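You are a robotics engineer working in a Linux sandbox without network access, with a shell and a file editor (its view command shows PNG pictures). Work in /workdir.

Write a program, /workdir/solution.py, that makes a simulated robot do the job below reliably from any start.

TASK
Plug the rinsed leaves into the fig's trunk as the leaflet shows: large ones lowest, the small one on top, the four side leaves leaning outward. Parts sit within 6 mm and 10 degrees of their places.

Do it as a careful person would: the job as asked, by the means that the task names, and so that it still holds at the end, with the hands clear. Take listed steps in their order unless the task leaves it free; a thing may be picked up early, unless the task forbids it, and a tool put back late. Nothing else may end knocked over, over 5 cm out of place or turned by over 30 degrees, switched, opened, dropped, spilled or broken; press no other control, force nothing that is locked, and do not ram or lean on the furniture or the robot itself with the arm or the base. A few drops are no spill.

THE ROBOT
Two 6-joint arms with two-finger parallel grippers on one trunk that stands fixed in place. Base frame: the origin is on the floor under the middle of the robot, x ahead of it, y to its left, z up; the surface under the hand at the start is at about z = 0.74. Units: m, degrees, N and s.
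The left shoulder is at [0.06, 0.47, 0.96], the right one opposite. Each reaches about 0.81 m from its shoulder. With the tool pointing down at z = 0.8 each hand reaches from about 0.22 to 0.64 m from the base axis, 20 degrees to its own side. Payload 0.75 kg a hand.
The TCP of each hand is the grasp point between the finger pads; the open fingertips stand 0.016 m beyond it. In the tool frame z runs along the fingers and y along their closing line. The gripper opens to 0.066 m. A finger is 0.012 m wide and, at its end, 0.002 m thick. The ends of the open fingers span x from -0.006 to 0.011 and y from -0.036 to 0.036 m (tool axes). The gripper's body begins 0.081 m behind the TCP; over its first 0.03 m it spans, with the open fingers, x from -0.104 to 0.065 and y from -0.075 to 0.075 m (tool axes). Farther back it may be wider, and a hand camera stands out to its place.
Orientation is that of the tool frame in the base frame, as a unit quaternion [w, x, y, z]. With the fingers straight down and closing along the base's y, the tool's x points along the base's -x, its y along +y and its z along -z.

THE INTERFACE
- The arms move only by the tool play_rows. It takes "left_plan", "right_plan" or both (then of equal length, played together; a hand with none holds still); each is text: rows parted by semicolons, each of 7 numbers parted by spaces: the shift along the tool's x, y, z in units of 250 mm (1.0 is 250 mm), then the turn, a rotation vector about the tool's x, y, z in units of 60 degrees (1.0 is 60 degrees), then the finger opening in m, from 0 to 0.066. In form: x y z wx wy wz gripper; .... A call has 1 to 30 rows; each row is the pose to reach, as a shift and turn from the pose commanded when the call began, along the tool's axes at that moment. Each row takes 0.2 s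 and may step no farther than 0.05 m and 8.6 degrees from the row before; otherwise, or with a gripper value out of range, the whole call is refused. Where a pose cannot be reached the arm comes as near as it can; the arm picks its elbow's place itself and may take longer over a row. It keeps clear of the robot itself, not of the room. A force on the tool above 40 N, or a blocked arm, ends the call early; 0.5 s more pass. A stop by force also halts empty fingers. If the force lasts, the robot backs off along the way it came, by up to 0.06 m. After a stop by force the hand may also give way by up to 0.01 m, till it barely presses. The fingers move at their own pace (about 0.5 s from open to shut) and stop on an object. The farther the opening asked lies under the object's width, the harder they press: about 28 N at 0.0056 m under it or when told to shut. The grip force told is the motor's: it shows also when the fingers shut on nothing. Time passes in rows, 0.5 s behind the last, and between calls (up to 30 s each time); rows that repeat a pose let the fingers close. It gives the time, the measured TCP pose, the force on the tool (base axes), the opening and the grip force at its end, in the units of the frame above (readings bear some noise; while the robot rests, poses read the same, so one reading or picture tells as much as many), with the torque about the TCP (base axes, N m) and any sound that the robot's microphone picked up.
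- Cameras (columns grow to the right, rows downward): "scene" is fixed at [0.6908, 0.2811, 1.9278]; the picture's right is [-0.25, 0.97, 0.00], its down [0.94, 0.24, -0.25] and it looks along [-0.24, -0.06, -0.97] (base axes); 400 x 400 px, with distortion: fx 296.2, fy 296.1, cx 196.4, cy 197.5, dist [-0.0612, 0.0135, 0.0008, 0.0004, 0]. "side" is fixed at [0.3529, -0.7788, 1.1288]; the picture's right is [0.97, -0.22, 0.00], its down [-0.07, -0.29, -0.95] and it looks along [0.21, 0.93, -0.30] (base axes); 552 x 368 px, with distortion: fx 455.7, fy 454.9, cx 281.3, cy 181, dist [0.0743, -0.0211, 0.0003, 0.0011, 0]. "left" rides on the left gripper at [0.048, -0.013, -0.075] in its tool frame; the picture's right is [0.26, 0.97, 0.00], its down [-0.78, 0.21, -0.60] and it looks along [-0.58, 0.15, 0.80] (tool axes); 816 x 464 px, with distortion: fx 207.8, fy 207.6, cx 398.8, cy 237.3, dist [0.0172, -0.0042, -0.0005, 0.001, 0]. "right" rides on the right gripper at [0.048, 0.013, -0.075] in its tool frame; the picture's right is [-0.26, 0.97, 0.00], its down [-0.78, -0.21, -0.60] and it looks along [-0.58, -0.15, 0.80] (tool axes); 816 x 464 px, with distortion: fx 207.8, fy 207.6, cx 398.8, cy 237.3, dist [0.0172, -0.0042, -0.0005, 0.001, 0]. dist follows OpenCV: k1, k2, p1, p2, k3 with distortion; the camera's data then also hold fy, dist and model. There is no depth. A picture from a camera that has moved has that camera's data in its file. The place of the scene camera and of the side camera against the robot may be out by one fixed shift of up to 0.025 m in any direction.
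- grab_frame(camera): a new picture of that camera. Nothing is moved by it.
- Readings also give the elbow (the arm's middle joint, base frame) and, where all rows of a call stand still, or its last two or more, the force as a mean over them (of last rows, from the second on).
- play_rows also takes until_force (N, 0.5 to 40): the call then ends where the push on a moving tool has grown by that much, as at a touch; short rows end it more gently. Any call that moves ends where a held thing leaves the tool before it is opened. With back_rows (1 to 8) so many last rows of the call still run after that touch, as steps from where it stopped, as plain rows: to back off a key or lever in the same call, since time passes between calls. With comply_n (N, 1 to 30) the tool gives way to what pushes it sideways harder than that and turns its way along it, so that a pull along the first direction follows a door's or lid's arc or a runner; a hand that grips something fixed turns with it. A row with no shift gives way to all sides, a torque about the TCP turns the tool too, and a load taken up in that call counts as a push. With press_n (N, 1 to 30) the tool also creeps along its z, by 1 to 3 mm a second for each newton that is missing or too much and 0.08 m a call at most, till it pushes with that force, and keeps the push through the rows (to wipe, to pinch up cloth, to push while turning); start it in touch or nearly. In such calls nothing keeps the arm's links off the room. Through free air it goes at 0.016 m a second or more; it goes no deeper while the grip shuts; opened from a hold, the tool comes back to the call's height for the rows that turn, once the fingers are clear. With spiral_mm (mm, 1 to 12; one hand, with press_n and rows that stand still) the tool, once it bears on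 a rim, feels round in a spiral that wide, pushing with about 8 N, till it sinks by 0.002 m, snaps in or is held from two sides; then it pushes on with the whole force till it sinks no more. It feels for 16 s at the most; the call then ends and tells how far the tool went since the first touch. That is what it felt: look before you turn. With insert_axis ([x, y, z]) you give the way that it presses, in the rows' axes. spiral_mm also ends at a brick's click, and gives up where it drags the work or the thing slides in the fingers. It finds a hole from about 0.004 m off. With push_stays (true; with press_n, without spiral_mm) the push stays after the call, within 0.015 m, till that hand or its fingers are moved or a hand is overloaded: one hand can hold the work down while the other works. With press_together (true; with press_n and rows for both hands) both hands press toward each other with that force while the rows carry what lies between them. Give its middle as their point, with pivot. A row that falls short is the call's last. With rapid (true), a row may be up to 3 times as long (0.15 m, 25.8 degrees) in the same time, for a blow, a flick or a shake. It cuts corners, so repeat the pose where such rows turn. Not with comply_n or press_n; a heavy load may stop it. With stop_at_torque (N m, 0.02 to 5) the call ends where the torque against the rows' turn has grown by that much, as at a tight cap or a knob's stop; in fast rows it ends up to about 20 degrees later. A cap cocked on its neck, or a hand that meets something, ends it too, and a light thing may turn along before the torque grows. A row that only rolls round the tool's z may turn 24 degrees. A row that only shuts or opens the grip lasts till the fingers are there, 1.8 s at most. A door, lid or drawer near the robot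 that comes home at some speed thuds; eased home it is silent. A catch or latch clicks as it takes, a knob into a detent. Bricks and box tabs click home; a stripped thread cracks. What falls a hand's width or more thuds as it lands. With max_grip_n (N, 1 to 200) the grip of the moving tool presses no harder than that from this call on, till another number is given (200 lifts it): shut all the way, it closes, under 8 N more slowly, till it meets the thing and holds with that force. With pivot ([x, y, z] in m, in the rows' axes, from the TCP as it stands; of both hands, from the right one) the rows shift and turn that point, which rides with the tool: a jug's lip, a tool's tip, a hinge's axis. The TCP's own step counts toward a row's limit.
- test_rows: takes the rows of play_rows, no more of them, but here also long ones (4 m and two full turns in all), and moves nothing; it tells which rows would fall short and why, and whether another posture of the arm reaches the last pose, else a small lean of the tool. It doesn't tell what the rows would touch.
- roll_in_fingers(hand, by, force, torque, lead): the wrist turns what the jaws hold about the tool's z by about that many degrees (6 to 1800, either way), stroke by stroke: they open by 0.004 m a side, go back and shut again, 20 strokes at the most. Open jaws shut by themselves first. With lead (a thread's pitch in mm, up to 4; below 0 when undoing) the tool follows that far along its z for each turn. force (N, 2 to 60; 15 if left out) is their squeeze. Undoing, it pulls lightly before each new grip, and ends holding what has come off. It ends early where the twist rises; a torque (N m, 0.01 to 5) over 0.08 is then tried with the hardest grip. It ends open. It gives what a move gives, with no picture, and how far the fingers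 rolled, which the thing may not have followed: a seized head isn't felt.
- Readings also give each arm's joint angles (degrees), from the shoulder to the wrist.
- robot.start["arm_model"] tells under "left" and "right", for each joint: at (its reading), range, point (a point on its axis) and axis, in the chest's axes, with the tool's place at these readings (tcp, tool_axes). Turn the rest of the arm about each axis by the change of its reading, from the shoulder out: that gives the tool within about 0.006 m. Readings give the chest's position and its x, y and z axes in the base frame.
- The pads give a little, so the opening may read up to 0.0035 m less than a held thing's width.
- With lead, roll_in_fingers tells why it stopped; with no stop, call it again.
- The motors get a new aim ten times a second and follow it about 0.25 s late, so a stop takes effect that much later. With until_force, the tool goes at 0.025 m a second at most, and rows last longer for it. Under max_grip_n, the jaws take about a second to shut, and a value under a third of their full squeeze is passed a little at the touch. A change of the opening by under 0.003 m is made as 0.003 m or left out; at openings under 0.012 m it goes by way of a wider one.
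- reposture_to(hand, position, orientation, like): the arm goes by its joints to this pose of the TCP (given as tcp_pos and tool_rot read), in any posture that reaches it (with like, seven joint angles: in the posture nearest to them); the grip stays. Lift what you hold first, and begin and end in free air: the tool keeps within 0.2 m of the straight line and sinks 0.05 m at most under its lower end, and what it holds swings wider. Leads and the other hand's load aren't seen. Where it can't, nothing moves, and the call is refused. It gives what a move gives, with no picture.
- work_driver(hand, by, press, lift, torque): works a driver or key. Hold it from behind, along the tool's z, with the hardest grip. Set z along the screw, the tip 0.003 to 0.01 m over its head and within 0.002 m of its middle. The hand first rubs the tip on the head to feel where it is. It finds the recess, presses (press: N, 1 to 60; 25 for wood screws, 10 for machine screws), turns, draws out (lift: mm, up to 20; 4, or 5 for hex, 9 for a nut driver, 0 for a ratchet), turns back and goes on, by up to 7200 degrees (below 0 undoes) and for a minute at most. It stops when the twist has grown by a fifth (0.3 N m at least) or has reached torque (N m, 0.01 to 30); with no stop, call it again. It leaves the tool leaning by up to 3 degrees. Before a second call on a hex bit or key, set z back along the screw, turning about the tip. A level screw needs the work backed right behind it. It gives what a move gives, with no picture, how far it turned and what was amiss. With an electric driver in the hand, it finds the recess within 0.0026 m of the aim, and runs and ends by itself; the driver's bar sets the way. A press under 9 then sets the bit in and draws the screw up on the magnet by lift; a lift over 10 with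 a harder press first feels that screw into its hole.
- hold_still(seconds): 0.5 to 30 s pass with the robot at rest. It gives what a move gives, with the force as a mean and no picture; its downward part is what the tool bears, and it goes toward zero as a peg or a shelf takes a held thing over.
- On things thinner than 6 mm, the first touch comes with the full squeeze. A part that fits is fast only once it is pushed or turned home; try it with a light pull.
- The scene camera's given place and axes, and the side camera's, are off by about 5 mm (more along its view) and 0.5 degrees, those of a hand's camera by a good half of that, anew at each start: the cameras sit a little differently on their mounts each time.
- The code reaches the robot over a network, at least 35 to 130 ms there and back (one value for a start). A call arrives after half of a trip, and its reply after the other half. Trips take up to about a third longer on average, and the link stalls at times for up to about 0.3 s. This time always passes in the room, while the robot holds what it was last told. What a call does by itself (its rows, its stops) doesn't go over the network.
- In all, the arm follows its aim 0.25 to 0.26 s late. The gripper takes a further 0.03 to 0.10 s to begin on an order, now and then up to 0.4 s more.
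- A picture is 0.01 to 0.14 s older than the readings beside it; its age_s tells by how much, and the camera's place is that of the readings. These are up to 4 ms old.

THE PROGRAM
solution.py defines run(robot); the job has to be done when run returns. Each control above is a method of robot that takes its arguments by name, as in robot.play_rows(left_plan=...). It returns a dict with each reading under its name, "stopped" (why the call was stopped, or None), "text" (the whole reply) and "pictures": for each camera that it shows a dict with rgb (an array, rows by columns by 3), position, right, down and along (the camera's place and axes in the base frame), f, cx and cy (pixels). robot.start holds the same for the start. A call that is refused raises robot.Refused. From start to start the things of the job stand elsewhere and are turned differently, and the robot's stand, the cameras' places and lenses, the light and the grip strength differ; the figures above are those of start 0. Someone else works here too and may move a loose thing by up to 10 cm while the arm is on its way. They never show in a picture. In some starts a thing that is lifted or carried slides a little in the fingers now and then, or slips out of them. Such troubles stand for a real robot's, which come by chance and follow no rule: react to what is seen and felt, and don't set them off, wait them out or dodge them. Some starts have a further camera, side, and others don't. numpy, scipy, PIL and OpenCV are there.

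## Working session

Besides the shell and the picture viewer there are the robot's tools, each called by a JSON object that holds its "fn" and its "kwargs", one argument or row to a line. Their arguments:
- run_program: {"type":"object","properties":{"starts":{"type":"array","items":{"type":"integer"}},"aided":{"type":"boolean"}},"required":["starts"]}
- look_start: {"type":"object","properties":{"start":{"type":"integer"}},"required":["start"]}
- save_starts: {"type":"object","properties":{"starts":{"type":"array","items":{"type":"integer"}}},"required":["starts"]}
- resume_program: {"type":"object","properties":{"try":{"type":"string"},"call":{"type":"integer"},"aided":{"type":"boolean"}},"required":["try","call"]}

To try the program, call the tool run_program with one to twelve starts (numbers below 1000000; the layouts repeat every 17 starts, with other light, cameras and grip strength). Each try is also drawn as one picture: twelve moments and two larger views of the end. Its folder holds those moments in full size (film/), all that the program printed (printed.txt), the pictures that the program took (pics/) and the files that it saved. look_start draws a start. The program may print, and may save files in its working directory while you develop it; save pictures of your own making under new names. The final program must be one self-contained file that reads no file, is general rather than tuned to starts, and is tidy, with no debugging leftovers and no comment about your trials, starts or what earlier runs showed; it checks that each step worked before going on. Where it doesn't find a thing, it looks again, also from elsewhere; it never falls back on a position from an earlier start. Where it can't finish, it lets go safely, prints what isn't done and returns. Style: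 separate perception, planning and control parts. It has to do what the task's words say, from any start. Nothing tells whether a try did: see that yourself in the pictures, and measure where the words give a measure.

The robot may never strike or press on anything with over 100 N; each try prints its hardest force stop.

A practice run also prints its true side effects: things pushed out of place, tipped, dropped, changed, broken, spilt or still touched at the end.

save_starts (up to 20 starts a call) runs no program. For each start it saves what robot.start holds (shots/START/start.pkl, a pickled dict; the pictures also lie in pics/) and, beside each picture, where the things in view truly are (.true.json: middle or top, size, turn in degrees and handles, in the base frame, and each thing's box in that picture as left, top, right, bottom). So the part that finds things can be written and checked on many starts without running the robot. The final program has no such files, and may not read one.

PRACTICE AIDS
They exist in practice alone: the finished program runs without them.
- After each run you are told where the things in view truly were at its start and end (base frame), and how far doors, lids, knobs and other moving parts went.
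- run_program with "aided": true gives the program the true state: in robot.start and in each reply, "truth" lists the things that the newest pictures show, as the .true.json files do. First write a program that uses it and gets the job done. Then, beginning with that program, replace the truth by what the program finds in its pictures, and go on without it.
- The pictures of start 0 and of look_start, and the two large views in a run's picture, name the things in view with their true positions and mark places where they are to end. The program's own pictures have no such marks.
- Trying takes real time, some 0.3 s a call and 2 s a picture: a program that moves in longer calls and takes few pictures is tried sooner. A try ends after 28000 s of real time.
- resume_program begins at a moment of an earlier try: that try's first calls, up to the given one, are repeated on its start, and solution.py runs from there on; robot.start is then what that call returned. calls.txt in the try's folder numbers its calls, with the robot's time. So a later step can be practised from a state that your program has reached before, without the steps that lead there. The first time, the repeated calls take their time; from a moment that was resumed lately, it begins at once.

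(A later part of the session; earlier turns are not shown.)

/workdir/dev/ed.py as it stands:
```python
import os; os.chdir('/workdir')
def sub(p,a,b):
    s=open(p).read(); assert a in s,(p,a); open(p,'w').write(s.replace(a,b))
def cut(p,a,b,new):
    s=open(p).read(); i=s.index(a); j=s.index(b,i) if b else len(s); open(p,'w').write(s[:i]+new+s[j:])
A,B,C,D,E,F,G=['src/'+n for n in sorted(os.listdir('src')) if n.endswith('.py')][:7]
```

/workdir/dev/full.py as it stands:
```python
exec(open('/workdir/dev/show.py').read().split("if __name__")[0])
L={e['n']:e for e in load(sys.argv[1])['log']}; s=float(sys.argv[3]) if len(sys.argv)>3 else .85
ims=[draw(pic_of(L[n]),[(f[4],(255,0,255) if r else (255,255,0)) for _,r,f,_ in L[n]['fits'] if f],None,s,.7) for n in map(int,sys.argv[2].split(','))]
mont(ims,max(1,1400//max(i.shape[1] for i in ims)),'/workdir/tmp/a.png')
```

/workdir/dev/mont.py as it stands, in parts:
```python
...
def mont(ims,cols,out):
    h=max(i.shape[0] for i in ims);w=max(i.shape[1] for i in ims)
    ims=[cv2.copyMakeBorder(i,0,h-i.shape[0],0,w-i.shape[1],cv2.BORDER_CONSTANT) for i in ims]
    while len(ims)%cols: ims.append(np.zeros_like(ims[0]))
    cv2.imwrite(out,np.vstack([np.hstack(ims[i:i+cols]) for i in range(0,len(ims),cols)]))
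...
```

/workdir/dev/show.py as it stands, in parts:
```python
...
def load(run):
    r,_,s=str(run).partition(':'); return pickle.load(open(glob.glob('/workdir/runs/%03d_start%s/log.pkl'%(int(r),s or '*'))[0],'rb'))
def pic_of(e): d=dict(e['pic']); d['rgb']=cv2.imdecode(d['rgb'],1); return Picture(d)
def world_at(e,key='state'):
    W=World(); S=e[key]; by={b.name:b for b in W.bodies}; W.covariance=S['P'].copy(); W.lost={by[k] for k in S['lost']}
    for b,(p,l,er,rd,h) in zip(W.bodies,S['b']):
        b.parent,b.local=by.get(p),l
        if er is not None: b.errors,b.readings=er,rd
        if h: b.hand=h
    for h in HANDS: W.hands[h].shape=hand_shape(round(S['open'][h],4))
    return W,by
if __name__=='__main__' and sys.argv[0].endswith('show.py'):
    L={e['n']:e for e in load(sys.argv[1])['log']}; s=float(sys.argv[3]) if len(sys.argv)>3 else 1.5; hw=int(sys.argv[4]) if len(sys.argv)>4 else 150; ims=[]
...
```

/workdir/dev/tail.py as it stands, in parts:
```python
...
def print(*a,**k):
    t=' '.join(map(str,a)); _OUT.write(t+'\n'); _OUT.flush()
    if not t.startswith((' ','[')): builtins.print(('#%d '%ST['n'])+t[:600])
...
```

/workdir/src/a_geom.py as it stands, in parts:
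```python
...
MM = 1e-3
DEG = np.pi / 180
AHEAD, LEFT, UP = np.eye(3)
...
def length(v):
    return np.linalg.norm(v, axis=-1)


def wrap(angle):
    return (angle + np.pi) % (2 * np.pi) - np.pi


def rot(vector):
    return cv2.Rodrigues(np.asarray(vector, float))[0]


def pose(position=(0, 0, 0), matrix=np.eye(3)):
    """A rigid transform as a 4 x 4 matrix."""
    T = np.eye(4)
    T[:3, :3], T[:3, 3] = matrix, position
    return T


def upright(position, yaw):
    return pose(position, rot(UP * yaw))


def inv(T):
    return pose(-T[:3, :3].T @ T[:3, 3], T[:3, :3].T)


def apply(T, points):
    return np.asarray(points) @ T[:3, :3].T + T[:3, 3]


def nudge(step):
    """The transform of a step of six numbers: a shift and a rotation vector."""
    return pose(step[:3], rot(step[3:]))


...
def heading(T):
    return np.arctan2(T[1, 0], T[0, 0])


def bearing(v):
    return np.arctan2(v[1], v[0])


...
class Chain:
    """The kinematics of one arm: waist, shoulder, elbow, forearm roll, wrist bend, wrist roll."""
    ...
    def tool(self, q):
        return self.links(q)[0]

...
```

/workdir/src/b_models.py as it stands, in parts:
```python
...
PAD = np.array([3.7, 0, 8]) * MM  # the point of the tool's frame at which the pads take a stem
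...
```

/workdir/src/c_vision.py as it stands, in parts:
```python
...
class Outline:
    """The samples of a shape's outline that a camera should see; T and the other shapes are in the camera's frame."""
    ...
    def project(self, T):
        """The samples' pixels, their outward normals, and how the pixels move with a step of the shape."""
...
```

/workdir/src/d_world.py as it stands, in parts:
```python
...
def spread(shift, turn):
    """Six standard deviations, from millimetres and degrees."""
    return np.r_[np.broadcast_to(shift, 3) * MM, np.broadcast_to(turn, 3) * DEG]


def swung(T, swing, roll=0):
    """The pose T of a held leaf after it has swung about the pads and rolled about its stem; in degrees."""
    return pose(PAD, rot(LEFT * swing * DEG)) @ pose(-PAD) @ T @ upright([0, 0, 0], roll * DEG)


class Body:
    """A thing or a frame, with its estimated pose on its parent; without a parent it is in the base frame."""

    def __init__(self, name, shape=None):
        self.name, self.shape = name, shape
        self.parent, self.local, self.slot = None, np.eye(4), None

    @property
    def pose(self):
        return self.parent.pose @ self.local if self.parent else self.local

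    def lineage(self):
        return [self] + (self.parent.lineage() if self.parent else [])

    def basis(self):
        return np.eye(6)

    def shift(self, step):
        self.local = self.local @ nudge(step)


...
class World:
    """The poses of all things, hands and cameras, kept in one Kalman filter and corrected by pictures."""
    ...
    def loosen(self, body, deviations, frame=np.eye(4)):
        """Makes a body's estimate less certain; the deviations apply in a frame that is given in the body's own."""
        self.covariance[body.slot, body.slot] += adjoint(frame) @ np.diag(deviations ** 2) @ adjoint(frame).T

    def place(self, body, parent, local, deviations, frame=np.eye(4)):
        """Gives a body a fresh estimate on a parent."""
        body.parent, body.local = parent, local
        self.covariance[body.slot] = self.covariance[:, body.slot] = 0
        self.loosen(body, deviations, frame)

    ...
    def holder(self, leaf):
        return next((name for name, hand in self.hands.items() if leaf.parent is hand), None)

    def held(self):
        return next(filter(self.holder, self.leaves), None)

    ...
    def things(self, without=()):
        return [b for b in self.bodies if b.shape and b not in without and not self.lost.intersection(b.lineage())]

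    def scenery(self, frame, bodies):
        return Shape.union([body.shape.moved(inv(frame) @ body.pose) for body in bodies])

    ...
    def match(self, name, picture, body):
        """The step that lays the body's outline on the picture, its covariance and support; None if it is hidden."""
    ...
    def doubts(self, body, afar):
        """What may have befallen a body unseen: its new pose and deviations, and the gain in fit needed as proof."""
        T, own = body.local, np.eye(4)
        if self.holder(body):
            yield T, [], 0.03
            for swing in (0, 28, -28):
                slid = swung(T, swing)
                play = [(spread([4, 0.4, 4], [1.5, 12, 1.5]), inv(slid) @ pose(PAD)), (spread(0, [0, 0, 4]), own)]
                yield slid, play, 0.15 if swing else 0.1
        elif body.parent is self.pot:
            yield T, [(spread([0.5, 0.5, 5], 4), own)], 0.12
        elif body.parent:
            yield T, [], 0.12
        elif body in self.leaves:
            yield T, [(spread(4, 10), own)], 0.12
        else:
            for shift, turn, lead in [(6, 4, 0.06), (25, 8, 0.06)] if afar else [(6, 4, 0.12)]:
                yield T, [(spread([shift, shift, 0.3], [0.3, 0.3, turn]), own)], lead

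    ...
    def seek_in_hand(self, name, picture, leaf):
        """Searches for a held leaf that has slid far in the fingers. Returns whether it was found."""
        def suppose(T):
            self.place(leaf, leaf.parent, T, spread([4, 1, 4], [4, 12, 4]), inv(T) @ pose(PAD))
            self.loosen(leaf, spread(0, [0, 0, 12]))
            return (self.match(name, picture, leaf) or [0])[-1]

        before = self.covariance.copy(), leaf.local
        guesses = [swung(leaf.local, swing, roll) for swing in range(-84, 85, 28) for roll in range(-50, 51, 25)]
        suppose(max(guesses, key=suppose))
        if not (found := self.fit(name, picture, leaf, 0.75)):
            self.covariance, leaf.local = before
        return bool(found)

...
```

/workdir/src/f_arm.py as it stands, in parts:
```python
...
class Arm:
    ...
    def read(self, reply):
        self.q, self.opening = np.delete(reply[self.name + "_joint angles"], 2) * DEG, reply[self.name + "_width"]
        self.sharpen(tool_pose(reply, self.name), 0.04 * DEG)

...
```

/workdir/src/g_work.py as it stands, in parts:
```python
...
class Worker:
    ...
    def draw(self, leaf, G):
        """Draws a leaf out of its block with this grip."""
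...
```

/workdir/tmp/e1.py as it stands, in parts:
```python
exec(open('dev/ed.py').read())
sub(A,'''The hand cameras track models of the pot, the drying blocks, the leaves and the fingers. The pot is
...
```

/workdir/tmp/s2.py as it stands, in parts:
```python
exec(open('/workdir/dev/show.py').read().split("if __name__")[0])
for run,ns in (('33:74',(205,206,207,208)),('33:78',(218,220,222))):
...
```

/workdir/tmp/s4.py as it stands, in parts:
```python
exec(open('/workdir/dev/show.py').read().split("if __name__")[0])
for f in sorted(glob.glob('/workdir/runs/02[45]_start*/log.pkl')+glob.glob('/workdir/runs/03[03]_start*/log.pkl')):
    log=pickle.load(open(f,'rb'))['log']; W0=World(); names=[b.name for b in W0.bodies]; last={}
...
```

```bash
cd /workdir; s=78; n=$(grep -n "c606 .*carry_pot" runs/033_start$s/trace.txt | cut -d: -f1); sed -n "$n,$((n+135))p" runs/033_start$s/trace.txt | grep -v -E "rest|withdraw|block:|settle" | cut -c1-120; python3 dev/full.py 33:78 271,272,278,279 .8
```

```text
[c606 t878 r1136 cpu122] carry_pot 
 [c607 t883 r1138 cpu122] take left pot pot
 [c607 t883 r1138 cpu122] travel left
   #267 l sees pot: True n250 s0.73 m1 [-4.7 -2.7 -3.6 -1.6  0.4  0.8]
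    glide l [0.  0.8 0.2 0.1] F [-5.  3.  2.]
   #268 l sees pot: True n258 s0.72 m2 [ 1.3  1.3 -0.6  0.6 -0.3 -0.1]
    glide l [-0.1  0.3  0.8  0.3] F [-5.  3.  4.]
   #269 l sees pot: True n242 s0.81 m0 [ 0.4 -0.4  0.1 -0.1 -0.2 -0.1]
    glide l [0.5 1.  1.3 0.2] F [-4.  3.  3.]
   #270 l sees pot: True n223 s0.81 m0 [ 0.1 -0.  -0.  -0.  -0.1 -0. ]
   #271 l sees pot: True n231 s0.80 m0 [ 0.1 -0.1 -0.   0.  -0.1  0. ]
    grip l 0 -> 0.012
    glide l [ -1.3   0.9 -15.5   1.8] F [  7.  -5. -11.]
    glide l [ -0.8   1.  -19.    2. ] F [  2.  -0. -11.]
    glide l [ -2.2   0.7 -23.2   2.2] F [  8.  -5. -13.]
    glide l [ -2.2   0.2 -27.2   2.5] F [  7.  -4. -14.]
    glide l [ -2.1   1.2 -30.9   2.7] F [ 11.  -7. -16.]
    glide l [ -1.9   1.2 -34.7   3. ] F [ 10.  -7. -20.]
    glide l [ -2.3   1.5 -38.1   3.6] F [  6.  -5. -17.]
    glide l [ 2.3  2.7 -4.9  1.2] F [-9.  9.  1.]
    glide l [ 1.8 -2.8 37.8  4.2] F [-2.  2. 15.]
 [c628 t927 r1181 cpu124] let_go left
    grip l 0.026000000000000002 -> 0.0208
    glide l [4.1 4.  2.4 0.7] F [ 5. -5. -4.]
    glide l [ 4.   4.3 -2.8  0.8] F [ 6. -5. -5.]
   #272 l sees pot: False n132 s0.23 m11 [27.3 12.2 17.   1.3 -2.3  1.8]
Trying again: the pot is not where it was expected.
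[c632 t938 r1193 cpu124] recover 
[c637 t949 r1201 cpu126] survey 
   #273 s sees pot: False n436 s0.18 m3 [ 7.6 -3.8  0.  -0.   0.1  3.6]
   #273 s sees pot: False n423 s0.18 m2 [ 8.2 -4.1  0.  -0.   0.1  0.5]
   #273 s sees pot: True n337 s0.72 m0 [ 0.2  0.1  0.1  0.1  0.1 -0. ]
[c638 t949 r1207 cpu131] put_pot_back 
[c638 t949 r1207 cpu131] carry_pot 
 [c638 t949 r1207 cpu131] take left pot pot
 [c638 t949 r1207 cpu131] travel left
   #274 l sees pot: True n248 s0.67 m0 [-0.2  1.2 -0.2  0.2 -0.3  0.3]
    glide l [-1.3 -1.  -0.9  0.6] F [-6.  3.  4.]
   #275 l sees pot: True n257 s0.73 m0 [ 0.   0.4  0.   0.1 -0.  -0. ]
    glide l [-1.  -1.1 -1.5  0.4] F [-4.  3.  3.]
   #276 l sees pot: True n247 s0.71 m0 [-0.1 -0.6  0.5 -0.2 -0.   0.1]
    glide l [-1.6 -0.8 -1.4  0.3] F [-6.  4.  3.]
   #277 l sees pot: True n245 s0.70 m0 [-0.   0.3 -0.1  0.2 -0.  -0.1]
   #278 l sees pot: True n237 s0.73 m0 [-0.1 -0.1 -0.  -0.   0.  -0. ]
    grip l 0 -> 0.012
    glide l [ -0.5   0.  -16.    1.4] F [ 8. -5. -9.]
    glide l [ -1.6   1.1 -19.6   1.7] F [  7.  -5. -11.]
    glide l [ -1.1   0.7 -23.4   1.9] F [  8.  -5. -13.]
    glide l [ -2.    1.2 -27.4   2.3] F [  8.  -6. -14.]
    glide l [ -1.5   0.9 -31.2   2.5] F [ 10.  -6. -16.]
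    glide l [ -1.1   1.6 -35.    2.9] F [  6.  -4. -16.]
    glide l [ -1.9   0.7 -38.7   3.3] F [  8.  -4. -18.]
    glide l [ -1.7   0.3 -21.2   2.4] F [-9.  9. -4.]
    glide l [ 0.3 -1.8  7.5  0.9] F [-8.  7.  7.]
 [c661 t997 r1250 cpu133] let_go left
    grip l 0.026000000000000002 -> 0.0253
    glide l [ 0.2  0.2 -5.2  0.7] F [ 6. -7. -6.]
    glide l [-0.1 -0.5 -3.7  0.4] F [ 5. -6. -6.]
   #279 l sees pot: True n265 s0.86 m7 [-18.3  -1.5   1.5  -0.1  -0.1   2.5]
[c665 t1004 r1257 cpu133] survey 
   #280 s sees pot: True n409 s0.63 m3 [-5.4  1.5 -0.1 -0.2 -0.   0.6]
[c666 t1004 r1258 cpu134] put_pot_back 
[c666 t1004 r1258 cpu134] push_pot left
 [c666 t1004 r1258 cpu134] travel left
Trying again: there is no free way for the left arm.
[c666 t1004 r1267 cpu143] recover 
    glide l [ 0.1  0.5 -2.2  0.4] F [ 5. -5. -6.]
    glide l [-0.1  0.5 -2.3  0.3] F [ 4. -4. -6.]
[c673 t1028 r1277 cpu143] survey 
   #281 s sees pot: True n413 s0.62 m0 [-0.4 -0.5 -0.  -0.1  0.1  0.1]
[c674 t1028 r1278 cpu144] put_pot_back 
[c674 t1028 r1278 cpu144] push_pot left
 [c674 t1028 r1278 cpu144] travel left
   #282 l sees pot: True n259 s0.77 m1 [-1.5  1.7  0.3  0.8  1.  -0.2]
    glide l [-0.2 -0.3  0.1  0.2] F [-4.  4.  3.]
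   #283 l sees pot: True n260 s0.77 m1 [-1.2 -0.4 -1.  -0.  -0.  -0.1]
    glide l [0.2 0.3 0.4 0.2] F [-5.  5.  3.]
    glide l [ 1.   2.7 -3.4  0.3] F [-7.  8.  4.]
    glide l [-0.7  0.1 -3.5  0.3] F [ 5. -5. -4.]
   #284 l sees pot: True n271 s0.86 m0 [ 0.9  0.6  0.6 -0.1  0.2  4.7]
[c682 t1044 r1291 cpu145] survey 
   #285 s sees pot: True n433 s0.65 m0 [-0.3  0.8  0.  -0.2  0.1  0.3]
   #286 s sees large leaf : True n69 s0.77 m1 [-0.  -0.2 -0.   0.2 -0.1 -0.2]
   #286 s sees large leaf : True n74 s0.87 WIDE(0.62) m2 [ 0.1 -0.1 -3.1 -4.4  2.1 -0.6]
   #286 s sees medium leaf: False n60 s0.26 m0 [ 0.1 -0.   0.  -0.   0.  -0. ]
   #286 s sees medium leaf: True n62 s0.87 WIDE(0.73) m1 [-0.1  0.1 -3.3 -3.2  0.3 -1.2]
   #286 s sees small leaf : True n99 s0.68 m0 [ 0.1 -0.   0.1 -0.   0.2 -0.5]
[c685 t1050 r1295 cpu145] inspect 
 [c685 t1050 r1295 cpu145] view right
   #287 r sees pot: True n208 s0.95 m1 [ 0.2  5.1  4.1  1.4 -0.6  0.5]
   #287 r sees large leaf : True n151 s0.87 m5 [ 0.1 -0.5  5.1  2.1 -1.4 -0. ]
 [c687 t1054 r1298 cpu146] view left
   #288 l sees pot: True n231 s0.83 m1 [ 2.7  0.1 -3.1  0.5  0.1  0.7]
   #288 l sees medium leaf: False n90 s0.04 m0 [-0. -0.  0. -0. -0. -0.]
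 [c689 t1058 r1301 cpu146] view right
   #289 r sees pot: True n312 s0.90 m4 [-17.8   8.1  -4.5   1.    0.8   1.2]
   #289 r sees medium leaf: False n140 s0.17 m0 [-0.  -0.1  0.1 -0.2 -0.1 -0.2]
 [c691 t1065 r1305 cpu147] view left
   #290 l sees pot: True n274 s0.87 m1 [ 2.9 -0.3  2.  -0.5 -0.8  0.4]
```

View /workdir/tmp/a.png

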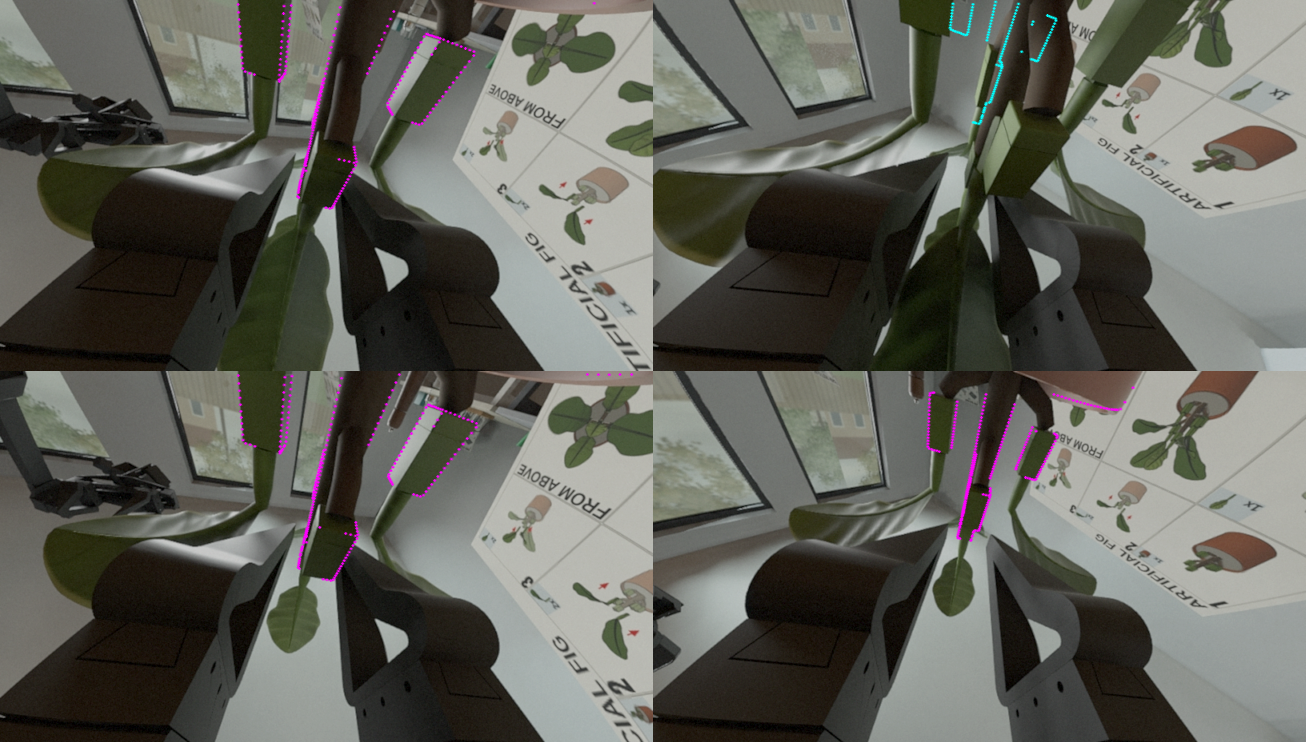

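```bash
cd /workdir; cat > tmp/s5.py <<'E'
exec(open('/workdir/dev/show.py').read().split("if __name__")[0])
import re
for f in sorted(glob.glob('/workdir/runs/02[45]_start*/log.pkl')+glob.glob('/workdir/runs/03[03]_start*/log.pkl'),key=lambda f:(int(f.split('start')[1].split('/')[0])%17,f)):
    log=pickle.load(open(f,'rb'))['log']; names=[b.name for b in World().bodies]; k=names.index('pot'); L={e['n']:e for e in log}
    tr=open(f.replace('log.pkl','trace.txt')).read().split('\n'); home=None; out=[]; n=0; pend=None; back=False
    for l in tr:
        if (m:=re.match(r'\s+#(\d+) s sees pot: True',l)):
            n=int(m.group(1)); T=L[n]['after']['b'][k][1]
            if home is None: home=T
            if pend: d=(T-home)[:2,3]*1e3; out.append('%s(%.0f %.0f %.0f°)'%(pend,d[0],d[1],wrap(heading(T)-heading(home))/DEG)); pend=None
        if 'put_pot_back' in l: back=True
        if re.match(r'\[.*\] carry_pot',l): pend='BACK' if back else 'c'
        if re.match(r'\[.*\] push_pot',l): pend='p'
    s=int(f.split('start')[1].split('/')[0]); print('L%d'%(s%17),s,'home %.3f %.3f %.0f'%(home[0,3],home[1,3],heading(home)/DEG),' '.join(out[:6]))
E
python3 tmp/s5.py
```

```text
L0 17 home 0.575 -0.047 -175 
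L0 51 home 0.601 -0.043 5 c(-84 0 45°) BACK(-13 -8 -0°)
L0 85 home 0.608 -0.067 7 c(-103 8 47°) BACK(-15 7 -1°)
L1 18 home 0.603 -0.050 15 
L1 52 home 0.580 -0.053 14 c(-35 33 54°) BACK(-12 -32 1°)
L2 19 home 0.601 -0.052 -164 
L2 53 home 0.583 -0.046 15 c(-43 47 42°) BACK(9 -12 -2°)
L3 20 home 0.615 -0.017 154 
L3 54 home 0.477 -0.034 146 c(0 0 0°) c(-32 -2 0°) p(108 12 9°)
L4 21 home 0.615 -0.069 -37 
L4 55 home 0.622 -0.077 -30 c(-199 34 1°) p(-198 33 1°) p(-40 11 11°)
L5 22 home 0.622 -0.097 179 
L5 56 home 0.627 -0.092 2 c(-94 63 54°) BACK(-1 -7 -0°)
L6 23 home 0.582 -0.032 22 
L6 57 home 0.573 -0.025 24 c(-27 36 30°) BACK(14 -5 1°)
L6 74 home 0.580 -0.023 -154 c(-21 22 36°) BACK(-19 20 38°) BACK(-19 20 38°) BACK(-19 20 38°) BACK(-19 20 38°) BACK(-19 20 38°)
L7 24 home 0.605 -0.101 158 
L7 58 home 0.630 -0.092 -24 c(-174 58 -16°) p(-40 17 -8°)
L7 75 home 0.601 -0.097 157 c(-153 53 -8°) p(-29 26 -0°)
L8 25 home 0.624 -0.033 -33 
L8 42 home 0.622 -0.051 -34 c(-162 4 -1°) p(-19 10 5°)
L8 59 home 0.628 -0.058 -32 c(-198 30 1°) p(-29 17 0°)
L8 76 home 0.618 -0.041 -31 c(-193 -32 -6°) p(-19 -1 -3°)
L9 26 home 0.604 -0.060 163 
L9 77 home 0.600 -0.068 162 c(-163 -16 -13°) p(-26 9 -11°)
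L10 27 home 0.621 -0.087 147 
L10 78 home 0.598 -0.093 -33 c(-150 36 -6°) c(-68 112 -36°) BACK(-54 97 -42°) BACK(-33 42 -1°) p(-33 42 -1°) p(-13 18 4°)
L11 28 home 0.600 -0.014 165 
L11 79 home 0.591 -0.005 -14 c(-56 45 -55°) BACK(-6 0 -1°)
L12 29 home 0.636 -0.090 31 c(-138 30 18°) BACK(-5 -5 0°)
L12 80 home 0.632 -0.085 -150 c(-137 -1 33°) BACK(-9 -10 0°)
L13 30 home 0.641 -0.088 -4 c(-128 38 67°) BACK(1 6 6°)
L13 81 home 0.643 -0.065 -6 c(-130 41 68°) BACK(-23 -13 3°)
L14 31 home 0.614 -0.100 155 c(-161 36 -50°) BACK(-52 51 -2°) p(-6 19 3°)
L14 48 home 0.627 -0.092 156 c(-182 14 -60°) BACK(-71 27 -4°) p(-37 3 -8°)
L14 82 home 0.629 -0.082 156 c(-142 45 -46°) BACK(-64 27 -2°) p(-30 -5 -1°)
L15 32 home 0.614 -0.070 -26 c(-193 40 -20°) BACK(-31 29 -4°) p(-31 30 -4°) p(-2 -5 -3°)
L15 49 home 0.629 -0.064 158 c(-163 25 -16°) c(-89 69 -61°) BACK(-35 27 -7°) p(-18 2 -1°)
L15 83 home 0.626 -0.074 -27 c(-181 28 -9°) p(-28 10 -9°)
L16 33 home 0.599 -0.081 140 c(-172 39 5°) p(-16 10 18°)
L16 50 home 0.606 -0.079 -26 c(-167 28 -10°) p(-26 12 -11°)
L16 84 home 0.606 -0.069 156 c(-153 55 -14°) c(-139 50 -9°) p(-20 -13 -9°)
```

```bash
cd /workdir; cat > tmp/s6.py <<'E'
exec(open('/workdir/dev/show.py').read().split("if __name__")[0])
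import re
for f in sorted(glob.glob('/workdir/runs/025_start*/log.pkl')+glob.glob('/workdir/runs/03[03]_start*/log.pkl')):
    tr=open(f.replace('log.pkl','trace.txt')).read().split('\n'); back=False
    log=None
    for i,l in enumerate(tr):
        if 'put_pot_back' in l: back=True
        if re.match(r'\[.*\] carry_pot',l):
            j=next((j for j in range(i,min(i+60,len(tr))) if 'grip' in tr[j] or 'Trying' in tr[j]))
            if 'Trying' in tr[j]: continue
            n=[int(m.group(1)) for x in tr[i:j] if (m:=re.match(r'\s+#(\d+)',x))][-1]
            if log is None: log={e['n']:e for e in pickle.load(open(f,'rb'))['log']}
            W,by=world_at(log[n],'after'); h=log[n]['name']; G=inv(W.pot.pose)@W.hands[h].pose
            g=[]; k=j+1
            while 'glide' in tr[k] or '!!' in tr[k] or 'let_go' in tr[k] and 0:
                m=re.match(r'\s+glide \w \[(.*?)\] F \[(.*?)\]',tr[k]); k+=1
                if m: g.append((float(m.group(1).split()[2]),float(m.group(2).split()[2])))
            nx=next(x for x in tr[k:] if 'sees pot' in x)
            print(f[14:25],'BACK' if back else 'out ',h[0],'pitch %.0f r%.2f'%(-np.arcsin(G[2,2])/DEG,length((W.pot.pose[:3,3]-W.hands[h].parent.chain.shoulder)[:2])),tr[j].split()[-1],'lifts',len(g)-2,'rise %.0f'%(16+4*(len(g)-3)+g[-3][0]),'then %.0f'%(16+4*(len(g)-3)+g[-2][0]),'down %.0f'%g[-1][0],'Fz',[int(x[1]) for x in g[-3:]],nx.split('pot:')[1][:60])
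E
python3 tmp/s6.py
```

```text
025_start29 out  r pitch 10 r0.69 0.0118 lifts 7 rise 1 then 0 down 2 Fz [-17, -21, 6]  True n330 s0.92 m2 [10.4  0.4 -0.3 -0.  -0.2 -0.1]
025_start29 BACK r pitch -12 r0.60 0.0119 lifts 7 rise 2 then 22 down 3 Fz [-24, -5, 3]  True n247 s0.80 m1 [ 5.3  0.8  0.4 -0.2 -0.7  0.2]
025_start30 out  r pitch 10 r0.71 0.0119 lifts 7 rise 2 then -4 down -2 Fz [-15, -17, 0]  True n325 s0.92 m2 [ 6.7  1.7 -5.5  0.1  1.2  0.4]
025_start30 BACK r pitch -12 r0.62 0.0119 lifts 7 rise 1 then 24 down 3 Fz [-21, -4, 4]  True n237 s0.84 m1 [ 4.9 -1.6  0.7 -0.5 -1.2 -0.7]
025_start31 out  r pitch 10 r0.67 0.0119 lifts 7 rise 2 then 16 down 2 Fz [-17, -11, 6]  True n307 s0.92 m1 [-1.1 -7.3  0.4 -0.6  0.9  0.4]
025_start31 BACK l pitch -12 r0.66 0.0119 lifts 7 rise 1 then 20 down 4 Fz [-22, -4, 5]  True n260 s0.78 m0 [-3.6  1.4  0.3  0.3  0.   0.1]
025_start32 out  r pitch 10 r0.69 0.0119 lifts 7 rise 2 then -0 down 1 Fz [-16, -22, 7]  True n302 s0.90 m2 [-0.9  7.4 -3.4 -0.8  0.2  0.1]
025_start32 BACK l pitch -12 r0.62 0.0119 lifts 7 rise 2 then 21 down 4 Fz [-20, -4, 3]  True n243 s0.78 m1 [-6.3  0.3 -1.1  0.3  0.6 -0.2]
025_start33 out  r pitch 10 r0.67 0.0118 lifts 7 rise 2 then 19 down 3 Fz [-16, -14, 8]  True n298 s0.92 m0 [-1.3 -4.5 -0.9  0.1 -0.4  0.5]
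025_start42 out  r pitch 11 r0.70 0.012 lifts 6 rise 2 then 0 down 2 Fz [-15, -21, 7]  True n310 s0.87 m2 [ 1.6  9.8 -1.1 -0.1  0.1  0.1]
030_start48 out  r pitch 10 r0.67 0.012 lifts 6 rise 2 then 22 down 2 Fz [-15, -6, 7]  True n322 s0.92 m1 [-2.3 -5.1 -1.1 -0.4  0.7 -0.2]
030_start48 BACK l pitch -12 r0.67 0.012 lifts 7 rise 2 then 18 down 5 Fz [-21, -4, 5]  True n257 s0.80 m1 [-3.4  1.5  0.5  1.  -0.5  0.9]
030_start49 out  r pitch 10 r0.69 0.0119 lifts 7 rise 2 then -0 down 2 Fz [-18, -21, 6]  True n314 s0.94 m2 [  1.3 -11.1  -1.9   0.4  -0.2  -0.2]
030_start49 out  l pitch 10 r0.65 0.0119 lifts 7 rise 1 then 23 down 0 Fz [-16, -6, 4]  True n327 s0.84 m0 [-2.1  0.5 -3.8 -0.2 -0.5  0.1]
030_start49 BACK l pitch -12 r0.67 0.0119 lifts 7 rise 1 then 20 down 6 Fz [-18, -4, 6]  True n273 s0.81 m1 [ 3.1  1.3  1.7  1.  -0.1  0.2]
030_start50 out  r pitch 10 r0.67 0.0118 lifts 6 rise 2 then 15 down 2 Fz [-15, -16, 9]  True n296 s0.93 m0 [-1.2  3.9 -1.5 -0.2  0.4 -0.2]
030_start51 out  r pitch 10 r0.68 0.0119 lifts 7 rise 1 then -2 down -0 Fz [-18, -20, -6]  True n335 s0.95 m3 [ 9.7 -0.2 -4.   0.1  0.7  0.2]
030_start51 BACK r pitch -12 r0.63 0.0119 lifts 7 rise 1 then 24 down 2 Fz [-23, -4, 5]  True n243 s0.92 m0 [ 2.8 -1.  -0.9 -0.   0.3  0.1]
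030_start52 out  l pitch 10 r0.75 0.0119 lifts 7 rise 4 then 13 down 11 Fz [-14, -7, 9]  True n327 s0.86 m2 [ -0.4 -10.2  11.8  -2.7   0.2   0.2]
030_start52 BACK r pitch -12 r0.66 0.0119 lifts 7 rise 1 then 12 down 3 Fz [-20, -9, 6]  True n249 s0.91 m1 [ 4.9 -0.9  0.9 -0.6  0.   0.3]
030_start53 out  l pitch 10 r0.74 0.012 lifts 7 rise 10 then 17 down 17 Fz [-12, -7, 12]  True n282 s0.94 m2 [-2.9 -0.7  7.5 -2.   0.8 -0.1]
030_start53 BACK r pitch -11 r0.67 0.012 lifts 7 rise 2 then 22 down 2 Fz [-17, -4, 6]  True n238 s0.86 m2 [ 6.9 -2.5  0.9 -0.4 -1.5 -0.3]
030_start54 out  l pitch 10 r0.75 0.0119 lifts 7 rise 2 then 5 down 6 Fz [-14, -14, 6]  True n329 s0.92 m6 [-23.2   0.3   0.4  -0.3   0.4  -0.6]
030_start54 out  r pitch 10 r0.60 0.0119 lifts 4 rise 5 then 2 down 4 Fz [-14, -15, 5]  True n317 s0.94 m1 [ 0.4 -8.6  0.9 -0.2  0.1  0.2]
030_start55 out  r pitch 10 r0.67 0.0119 lifts 7 rise 2 then 1 down 2 Fz [-18, -24, 6]  True n321 s0.96 m2 [-1.2 10.5 -0.2  0.2 -0.3 -0.8]
030_start56 out  r pitch 10 r0.68 0.0119 lifts 7 rise 2 then -0 down 1 Fz [-16, -18, 4]  True n339 s0.93 m1 [ 6.8 -1.2 -2.9 -0.3  0.7 -0.4]
030_start56 BACK r pitch -12 r0.65 0.0119 lifts 7 rise 1 then 24 down 3 Fz [-21, -4, 4]  True n247 s0.81 m0 [ 4.8  1.4  0.3  0.4 -0.2  0.3]
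030_start57 out  l pitch 10 r0.72 0.0119 lifts 7 rise 1 then -0 down 1 Fz [-15, -15, 4]  True n309 s0.78 m2 [ 1.2 -8.2 -3.   0.5 -0.2  0.4]
030_start57 BACK r pitch -12 r0.68 0.0119 lifts 7 rise 0 then 19 down 3 Fz [-18, -4, 6]  True n241 s0.92 m1 [ 4.6 -2.7  0.2 -0.1 -0.3  0.2]
030_start58 out  r pitch 10 r0.67 0.0118 lifts 6 rise 2 then 2 down 4 Fz [-15, -19, 6]  True n313 s0.91 m1 [-1.1 10.4  0.9  0.5  0.2 -0.4]
030_start59 out  r pitch 10 r0.70 0.0118 lifts 7 rise 1 then 1 down 3 Fz [-16, -20, 6]  True n317 s0.91 m1 [ 0.4  9.3 -0.3  0.2  0.  -0.5]
033_start74 out  l pitch 10 r0.72 0.0118 lifts 7 rise 1 then -2 down -0 Fz [-15, -19, 1]  True n310 s0.84 m2 [-1.4  7.  -4.8 -1.  -0.  -0.1]
033_start75 out  r pitch 10 r0.66 0.0119 lifts 7 rise 2 then 3 down 5 Fz [-17, -20, 8]  True n313 s0.94 m1 [ 0.5 -8.   2.2 -0.8  0.1 -0.3]
033_start76 out  r pitch 10 r0.70 0.012 lifts 4 rise 2 then 8 down 3 Fz [-13, -15, 8]  True n300 s0.93 m0 [-1.   3.7 -0.2  0.2  0.1  0.2]
033_start77 out  r pitch 10 r0.67 0.012 lifts 7 rise 2 then 19 down 5 Fz [-16, -14, 10]  True n302 s0.93 m0 [-0.3 -3.2  1.5 -0.6  0.2  0.1]
033_start78 out  r pitch 10 r0.67 0.012 lifts 7 rise 2 then 3 down 4 Fz [-16, -20, 7]  True n314 s0.95 m1 [-0.7  9.4  1.   0.4  0.4 -0.4]
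033_start78 out  l pitch 10 r0.65 0.012 lifts 7 rise 2 then 24 down 4 Fz [-18, -5, 8]  True n324 s0.88 m0 [ 4.5  0.9  1.1  0.2 -0.6  0.7]
033_start78 BACK l pitch -11 r0.65 0.012 lifts 7 rise 2 then 35 down 38 Fz [-17, 1, 15]  False n132 s0.23 m11 [27.3 12.2 17.   1.3 -2.3  1.8]
033_start78 BACK l pitch -12 r0.67 0.012 lifts 7 rise 1 then 19 down 8 Fz [-18, -4, 7]  True n265 s0.86 m7 [-18.3  -1.5   1.5  -0.1  -0.1   2.5]
033_start79 out  l pitch 10 r0.72 0.0119 lifts 5 rise 2 then 10 down 5 Fz [-14, -8, 5]  True n336 s0.86 m1 [ 6.3  0.7  2.1  0.2 -1.1  0.8]
033_start79 BACK l pitch -12 r0.64 0.0119 lifts 7 rise 1 then 22 down 4 Fz [-21, -4, 5]  True n240 s0.82 m0 [ 0.8  0.6  1.3  0.2  0.  -0.3]
033_start80 out  r pitch 10 r0.69 0.012 lifts 7 rise 2 then 2 down 3 Fz [-17, -21, 4]  True n334 s0.94 m2 [-11.3   1.1  -0.5   0.1   0.   -0.3]
033_start80 BACK r pitch -12 r0.58 0.012 lifts 4 rise 2 then 12 down 4 Fz [-18, -4, 5]  True n242 s0.92 m0 [ 1.  -0.3  0.2  0.1  0.3  0.5]
033_start81 out  r pitch 10 r0.71 0.012 lifts 7 rise 1 then -6 down -4 Fz [-16, -21, 0]  True n335 s0.92 m4 [ 7.  -1.6 -9.  -0.4  1.8  0.4]
033_start81 BACK r pitch -12 r0.64 0.012 lifts 7 rise 2 then 23 down 3 Fz [-22, -5, 4]  True n242 s0.89 m0 [ 2.9  0.6  0.5 -0.3  0.   0.2]
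033_start82 out  r pitch 10 r0.67 0.0118 lifts 7 rise 2 then 17 down 1 Fz [-18, -8, 5]  True n309 s0.94 m1 [-0.2 -7.  -1.6 -0.   0.5  0.2]
033_start82 BACK l pitch -12 r0.66 0.0118 lifts 7 rise 1 then 19 down 4 Fz [-19, -5, 6]  True n277 s0.81 m0 [-2.6  1.   0.2  0.2 -0.   0.8]
033_start83 out  r pitch 10 r0.69 0.0119 lifts 7 rise 2 then -2 down 0 Fz [-17, -25, -1]  True n317 s0.88 m3 [ 1.8 11.  -4.  -0.5  0.1  0. ]
033_start84 out  r pitch 10 r0.67 0.012 lifts 6 rise 2 then 1 down 3 Fz [-17, -18, 6]  True n304 s0.93 m1 [ 1.  -7.9 -1.9  0.4 -0.6 -0.4]
033_start84 out  l pitch 11 r0.63 0.012 lifts 6 rise 2 then 21 down 1 Fz [-17, -6, 6]  True n310 s0.96 m1 [-4.8 -2.5 -0.5 -0.3  0.   0.4]
033_start85 out  r pitch 10 r0.68 0.0118 lifts 7 rise 2 then -0 down 1 Fz [-16, -19, 4]  True n323 s0.90 m1 [ 7.8  2.  -1.8  0.3  0.2 -0.2]
033_start85 BACK r pitch -11 r0.61 0.0118 lifts 7 rise 1 then 23 down 3 Fz [-21, -5, 5]  True n238 s0.90 m0 [ 2.7 -0.5 -0.3  0.2  0.3  0.1]
```

```bash
cd /workdir; cat > tmp/s7.py <<'E'
exec(open('/workdir/dev/show.py').read().split("if __name__")[0])
rows=[]
for f in sorted(glob.glob('/workdir/runs/025_start*/log.pkl')+glob.glob('/workdir/runs/03[03]_start*/log.pkl')):
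    M=pickle.load(open(f,'rb'))['moves']
    for i,m in enumerate(M):
        if i>4 and not m[5] and all(not x[5] for x in M[i-4:i]) and len(m[2])>=2 and all(len(x[2])<=2 for x in M[i-4:i]):
            ch=Chain(m[0]); a,b,g=ch.tool(m[1]),ch.tool(m[3]),ch.tool(m[2][-1])
            if length((a-b)[:2,3])>15*MM and a[2,3]>.88: rows.append(((m[3]-m[1])/DEG,(b-a)[2,3]*1e3,(g-b)[2,3]*1e3))
for r in sorted(rows,key=lambda r:r[2]): print(r[0].round(),'up %.0f lag %.0f'%r[1:])
E
python3 tmp/s7.py
```

```text
[ 17.   9. -25.  64.  20. -48.] up 31 lag 5
[  42.  -15.   25.  148.  -14. -101.] up 24 lag 14
[  4.   1.  -6.  30.  -3. -22.] up 20 lag 15
[  5.   8. -22.  41.  19. -22.] up 10 lag 16
[ -27.    2.   -7. -105.   -8.   81.] up 23 lag 16
[ 12.  10. -29.  65.   1. -47.] up 28 lag 16
[ 11.  15. -38.  81.   7. -60.] up 30 lag 16
[  8.   8. -22.  70.  -1. -52.] up 25 lag 17
[ 12.  12. -33.  66.   4. -47.] up 27 lag 17
[ 15.  10. -28.  96.   2. -72.] up 30 lag 17
[ -27.   12.  -26. -120.  -21.   93.] up 13 lag 17
[ -5.   7. -23.  16.  14.  -9.] up 20 lag 18
[ 21.  10. -27.  88.  11. -65.] up 16 lag 18
[  9.   1.  -8.  60.  -3. -44.] up 21 lag 19
[ -9.  16. -42.  13.  21. -14.] up 21 lag 19
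[  8.   7. -21.  67.  12. -50.] up 18 lag 20
[ 16. -25.  49.  50. -10. -44.] up 2 lag 20
[ 19.   3. -11.  85.  23. -67.] up 27 lag 21
[ 22. -20.  36.  55.   4. -44.] up 15 lag 21
[  6.  -0.  -4.  42.   1. -31.] up 20 lag 21
[ 12.  10. -25.  68.  13. -52.] up 15 lag 21
[ 15. -26.  47.  47.   6. -42.] up 18 lag 21
[ 17.   5. -15.  65.  21. -50.] up 15 lag 21
[ 20. -19.  35.  56.   3. -44.] up 10 lag 21
[ 11.   6. -17.  80.  15. -63.] up 13 lag 22
[ -22.  -14.   27. -143.   -3.  113.] up 9 lag 22
[ 35. -12.  21. 131.   1. -96.] up 19 lag 23
[  16.  -24.   46.  126.   18. -110.] up 10 lag 23
[ 39. -15.  28. 138.  -6. -96.] up 17 lag 25
[ 3. -2.  5.  6. -1. -4.] up -2 lag 26
[  18.  -17.   32.  161.    5. -140.] up 20 lag 27
[ 17.  -8.  15.  86.   1. -60.] up 25 lag 28
[ 24. -16.  31.  67.  10. -52.] up 4 lag 34
[ 23. -14.  27.  62.   8. -49.] up -3 lag 35
[ 10. -17.  34. -21. -12.  25.] up 4 lag 35
[ 13. -19.  38.  41.  -5. -38.] up -3 lag 36
[ 20. -16.  31.  45.   8. -37.] up 4 lag 37
[ 17. -15.  29.  42.  -2. -35.] up 1 lag 37
[ -5. -11.  23. -63. -21.  43.] up 1 lag 38
[ 16. -19.  38.  36.  -7. -34.] up -1 lag 39
[ 15. -15.  31.  25.  -7. -24.] up -3 lag 39
[  5. -11.  22. -26. -11.  20.] up -0 lag 39
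[  -9.  -11.   21. -113.   15.   88.] up -3 lag 40
[ -13.  -16.   32. -107.    9.   80.] up -6 lag 40
[ 20. -17.  35.  60.   5. -49.] up -6 lag 40
[ 29. -20.  40.  87.   2. -67.] up -6 lag 40
[ 11. -12.  24.  96.   5. -81.] up -8 lag 40
[ 20. -19.  38.  56.   2. -47.] up -5 lag 42
[ 15.  -8.  17. 118.   3. -99.] up -8 lag 42
[-11. -14.  28. -97.  12.  74.] up -6 lag 42
[ -13.  -24.   48. -138.   14.  109.] up -12 lag 44
[ -11.  -22.   44. -134.   16.  108.] up -11 lag 46
```

```bash
cd /workdir; cat > tmp/e2.py <<'E'
exec(open('dev/ed.py').read())
cut(D,'def swung(','class Body:','''def slipped(T, swing, roll=0, slide=0):
    """The pose T of a held leaf after it has swung about the pads, and rolled and slid along its stem (degrees, mm)."""
    return pose(PAD, rot(LEFT * swing * DEG)) @ pose(-PAD) @ T @ upright(-UP * slide * MM, roll * DEG)


''')
sub(D,'slid = swung(T, swing)','slid = slipped(T, swing)')
sub(D,'''        guesses = [swung(leaf.local, swing, roll) for swing in range(-84, 85, 28) for roll in range(-50, 51, 25)]
''','''        ways = itertools.product(range(-84, 85, 28), range(-50, 51, 25), (-10, 0, 10, 20))
        guesses = [slipped(leaf.local, *way) for way in ways]
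''')
E
python3 tmp/e2.py; cat > tmp/s8.py <<'E'
exec(open('/workdir/dev/show.py').read().split("if __name__")[0])
ims=[]
for run,n in (('33:75',226),('33:75',227),('33:78',220),('30:54',173),('33:78',71),('33:81',157)):
    L={e['n']:e for e in load(run)['log']}; e=L[n]
    W,by=world_at(e); leaf=W.held(); name=W.holder(leaf); pic=pic_of(e)
    if name!=e['name']: print('other cam',run,n); name=e['name']
    T0=leaf.local; cov=W.covariance.copy(); res=[]; t=time.time()
    for way in itertools.product(range(-84,85,28),range(-50,51,25),(-10,0,10,20)):
        T=slipped(T0,*way); W.place(leaf,leaf.parent,T,spread([4,1,4],[4,12,4]),inv(T)@pose(PAD)); W.loosen(leaf,spread(0,[0,0,12]))
        m=W.match(name,pic,leaf)
        if m:
            G=inv(T@nudge(m[0])); o=Outline(pic,inv(W.cameras[name].pose)@leaf.pose@nudge(m[0]),leaf.shape,W.scenery(W.cameras[name].pose,W.things([leaf])))
            res.append((m[2],o.count,way,'az %.0f pitch %.0f roll %.0f pad'%(bearing(G[:3,2])/DEG,-np.arcsin(G[2,2])/DEG,np.arcsin(G[2,1])/DEG),np.round(apply(G,PAD)*1e3,1),o.project(inv(W.cameras[name].pose)@leaf.pose@nudge(m[0]))[0]))
    res.sort(key=lambda r:-r[0]); G=inv(T0); print(run,n,'t %.0f'%(time.time()-t),'was az %.0f pitch %.0f'%(bearing(G[:3,2])/DEG,-np.arcsin(G[2,2])/DEG),np.round(apply(G,PAD)*1e3,1),'open',e['state']['open'])
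    for r in res[:5]: print('   %.2f'%r[0],*r[1:5])
    ims.append(draw(pic,[(res[0][5],(255,0,255))],(280,0,520,380),1.8,.7))
mont(ims,3,'/workdir/tmp/a.png')
E
python3 tmp/s8.py
```

```text
33:75 226 t 7 was az 105 pitch 44 [ 0.5 -0.9 18.2] open {'left': 0.0017, 'right': 0.0201}
   0.89 23 (-28, -50, -10) az 137 pitch 81 roll -2 pad [ 3.4 -0.9  6.9]
   0.88 104 (0, 0, 20) az 103 pitch 29 roll 11 pad [ 1.7  0.  38.5]
   0.81 92 (28, 0, 10) az 99 pitch 23 roll 11 pad [ 0.5  2.7 35.2]
   0.78 90 (0, 25, 20) az 79 pitch 29 roll 11 pad [ 1.8  0.2 38.2]
   0.75 78 (28, -50, 10) az 157 pitch 16 roll 10 pad [ 1.2  0.3 33.6]
33:75 227 t 6 was az 105 pitch 44 [ 0.5 -0.9 18.2] open {'left': 0.0017, 'right': 0.0201}
   0.81 106 (28, 25, 10) az 86 pitch 24 roll 11 pad [ 1.4 -1.9 37.9]
   0.78 89 (0, 25, 20) az 72 pitch 28 roll 11 pad [ 1.6 -0.7 38.5]
   0.77 104 (28, 0, 20) az 101 pitch 26 roll 11 pad [ 0.9 -0.4 38.2]
   0.77 89 (0, 50, 20) az 63 pitch 33 roll 10 pad [ 2.7  2.2 38.5]
   0.76 77 (28, -50, 20) az 169 pitch 26 roll 11 pad [-1.9  1.3 36.8]
33:78 220 t 7 was az -105 pitch 46 [-0.2 -0.8 19.4] open {'left': 0.0053, 'right': 0.016}
   0.86 124 (28, 0, 10) az -102 pitch 32 roll -1 pad [ 0.1 -0.2 26.5]
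   0.86 137 (0, 0, 10) az -106 pitch 45 roll -2 pad [-0.7 -5.  29.2]
   0.85 128 (0, 0, 0) az -104 pitch 37 roll -2 pad [-0.2 -3.  25. ]
   0.84 133 (28, 25, 10) az -105 pitch 27 roll -0 pad [ 0.2  1.2 25.3]
   0.82 74 (0, 50, 0) az 177 pitch 35 roll 0 pad [-3.9  0.5 25.6]
30:54 173 t 7 was az 1 pitch 25 [-0.8 -0.  12.8] open {'left': 0.0162, 'right': 0.0054}
   0.92 156 (56, -25, 10) az 36 pitch -41 roll 0 pad [-7.4 -5.7 22.9]
   0.91 153 (56, -25, 0) az 36 pitch -41 roll -0 pad [-8.4 -5.9 21.7]
   0.90 158 (56, -25, 20) az 35 pitch -41 roll 0 pad [-7.1 -5.5 23.5]
   0.88 153 (56, -50, 10) az 36 pitch -41 roll 0 pad [-7.8 -6.  22.4]
   0.88 158 (84, -25, 10) az 35 pitch -41 roll 0 pad [-7.1 -5.6 23.6]
33:78 71 t 9 was az 1 pitch 25 [ 0.8  0.2 14.6] open {'left': 0.026, 'right': 0.007}
   0.87 127 (28, -50, 10) az 50 pitch -14 roll 4 pad [-4.  -5.  19.9]
   0.84 130 (56, -50, 0) az 52 pitch -15 roll 4 pad [-3.6 -5.1 19.6]
   0.84 130 (56, -25, 0) az 51 pitch -14 roll 4 pad [-4.5 -5.7 19.8]
   0.83 130 (28, -50, 0) az 50 pitch -14 roll 4 pad [-4.6 -5.6 19.7]
   0.81 129 (56, -50, 10) az 55 pitch -16 roll 4 pad [-2.6 -4.5 20.1]
33:81 157 t 7 was az 5 pitch 24 [ 1.   0.  14.1] open {'left': 0.0191, 'right': 0.0069}
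   0.88 61 (-28, 25, -10) az 13 pitch 72 roll 8 pad [ 8.1 -2.7  7.7]
   0.80 33 (-56, 0, 0) az 35 pitch 80 roll 4 pad [-4.3 -1.3 11.7]
   0.75 46 (-28, 0, 0) az 9 pitch 40 roll 3 pad [ 2.3 -0.1 12.7]
   0.74 68 (28, 0, 10) az 14 pitch -1 roll -5 pad [ 4.4  0.7 15.5]
   0.74 39 (0, 50, 0) az -56 pitch 20 roll -1 pad [ 0.5 -1.1 14.2]
```

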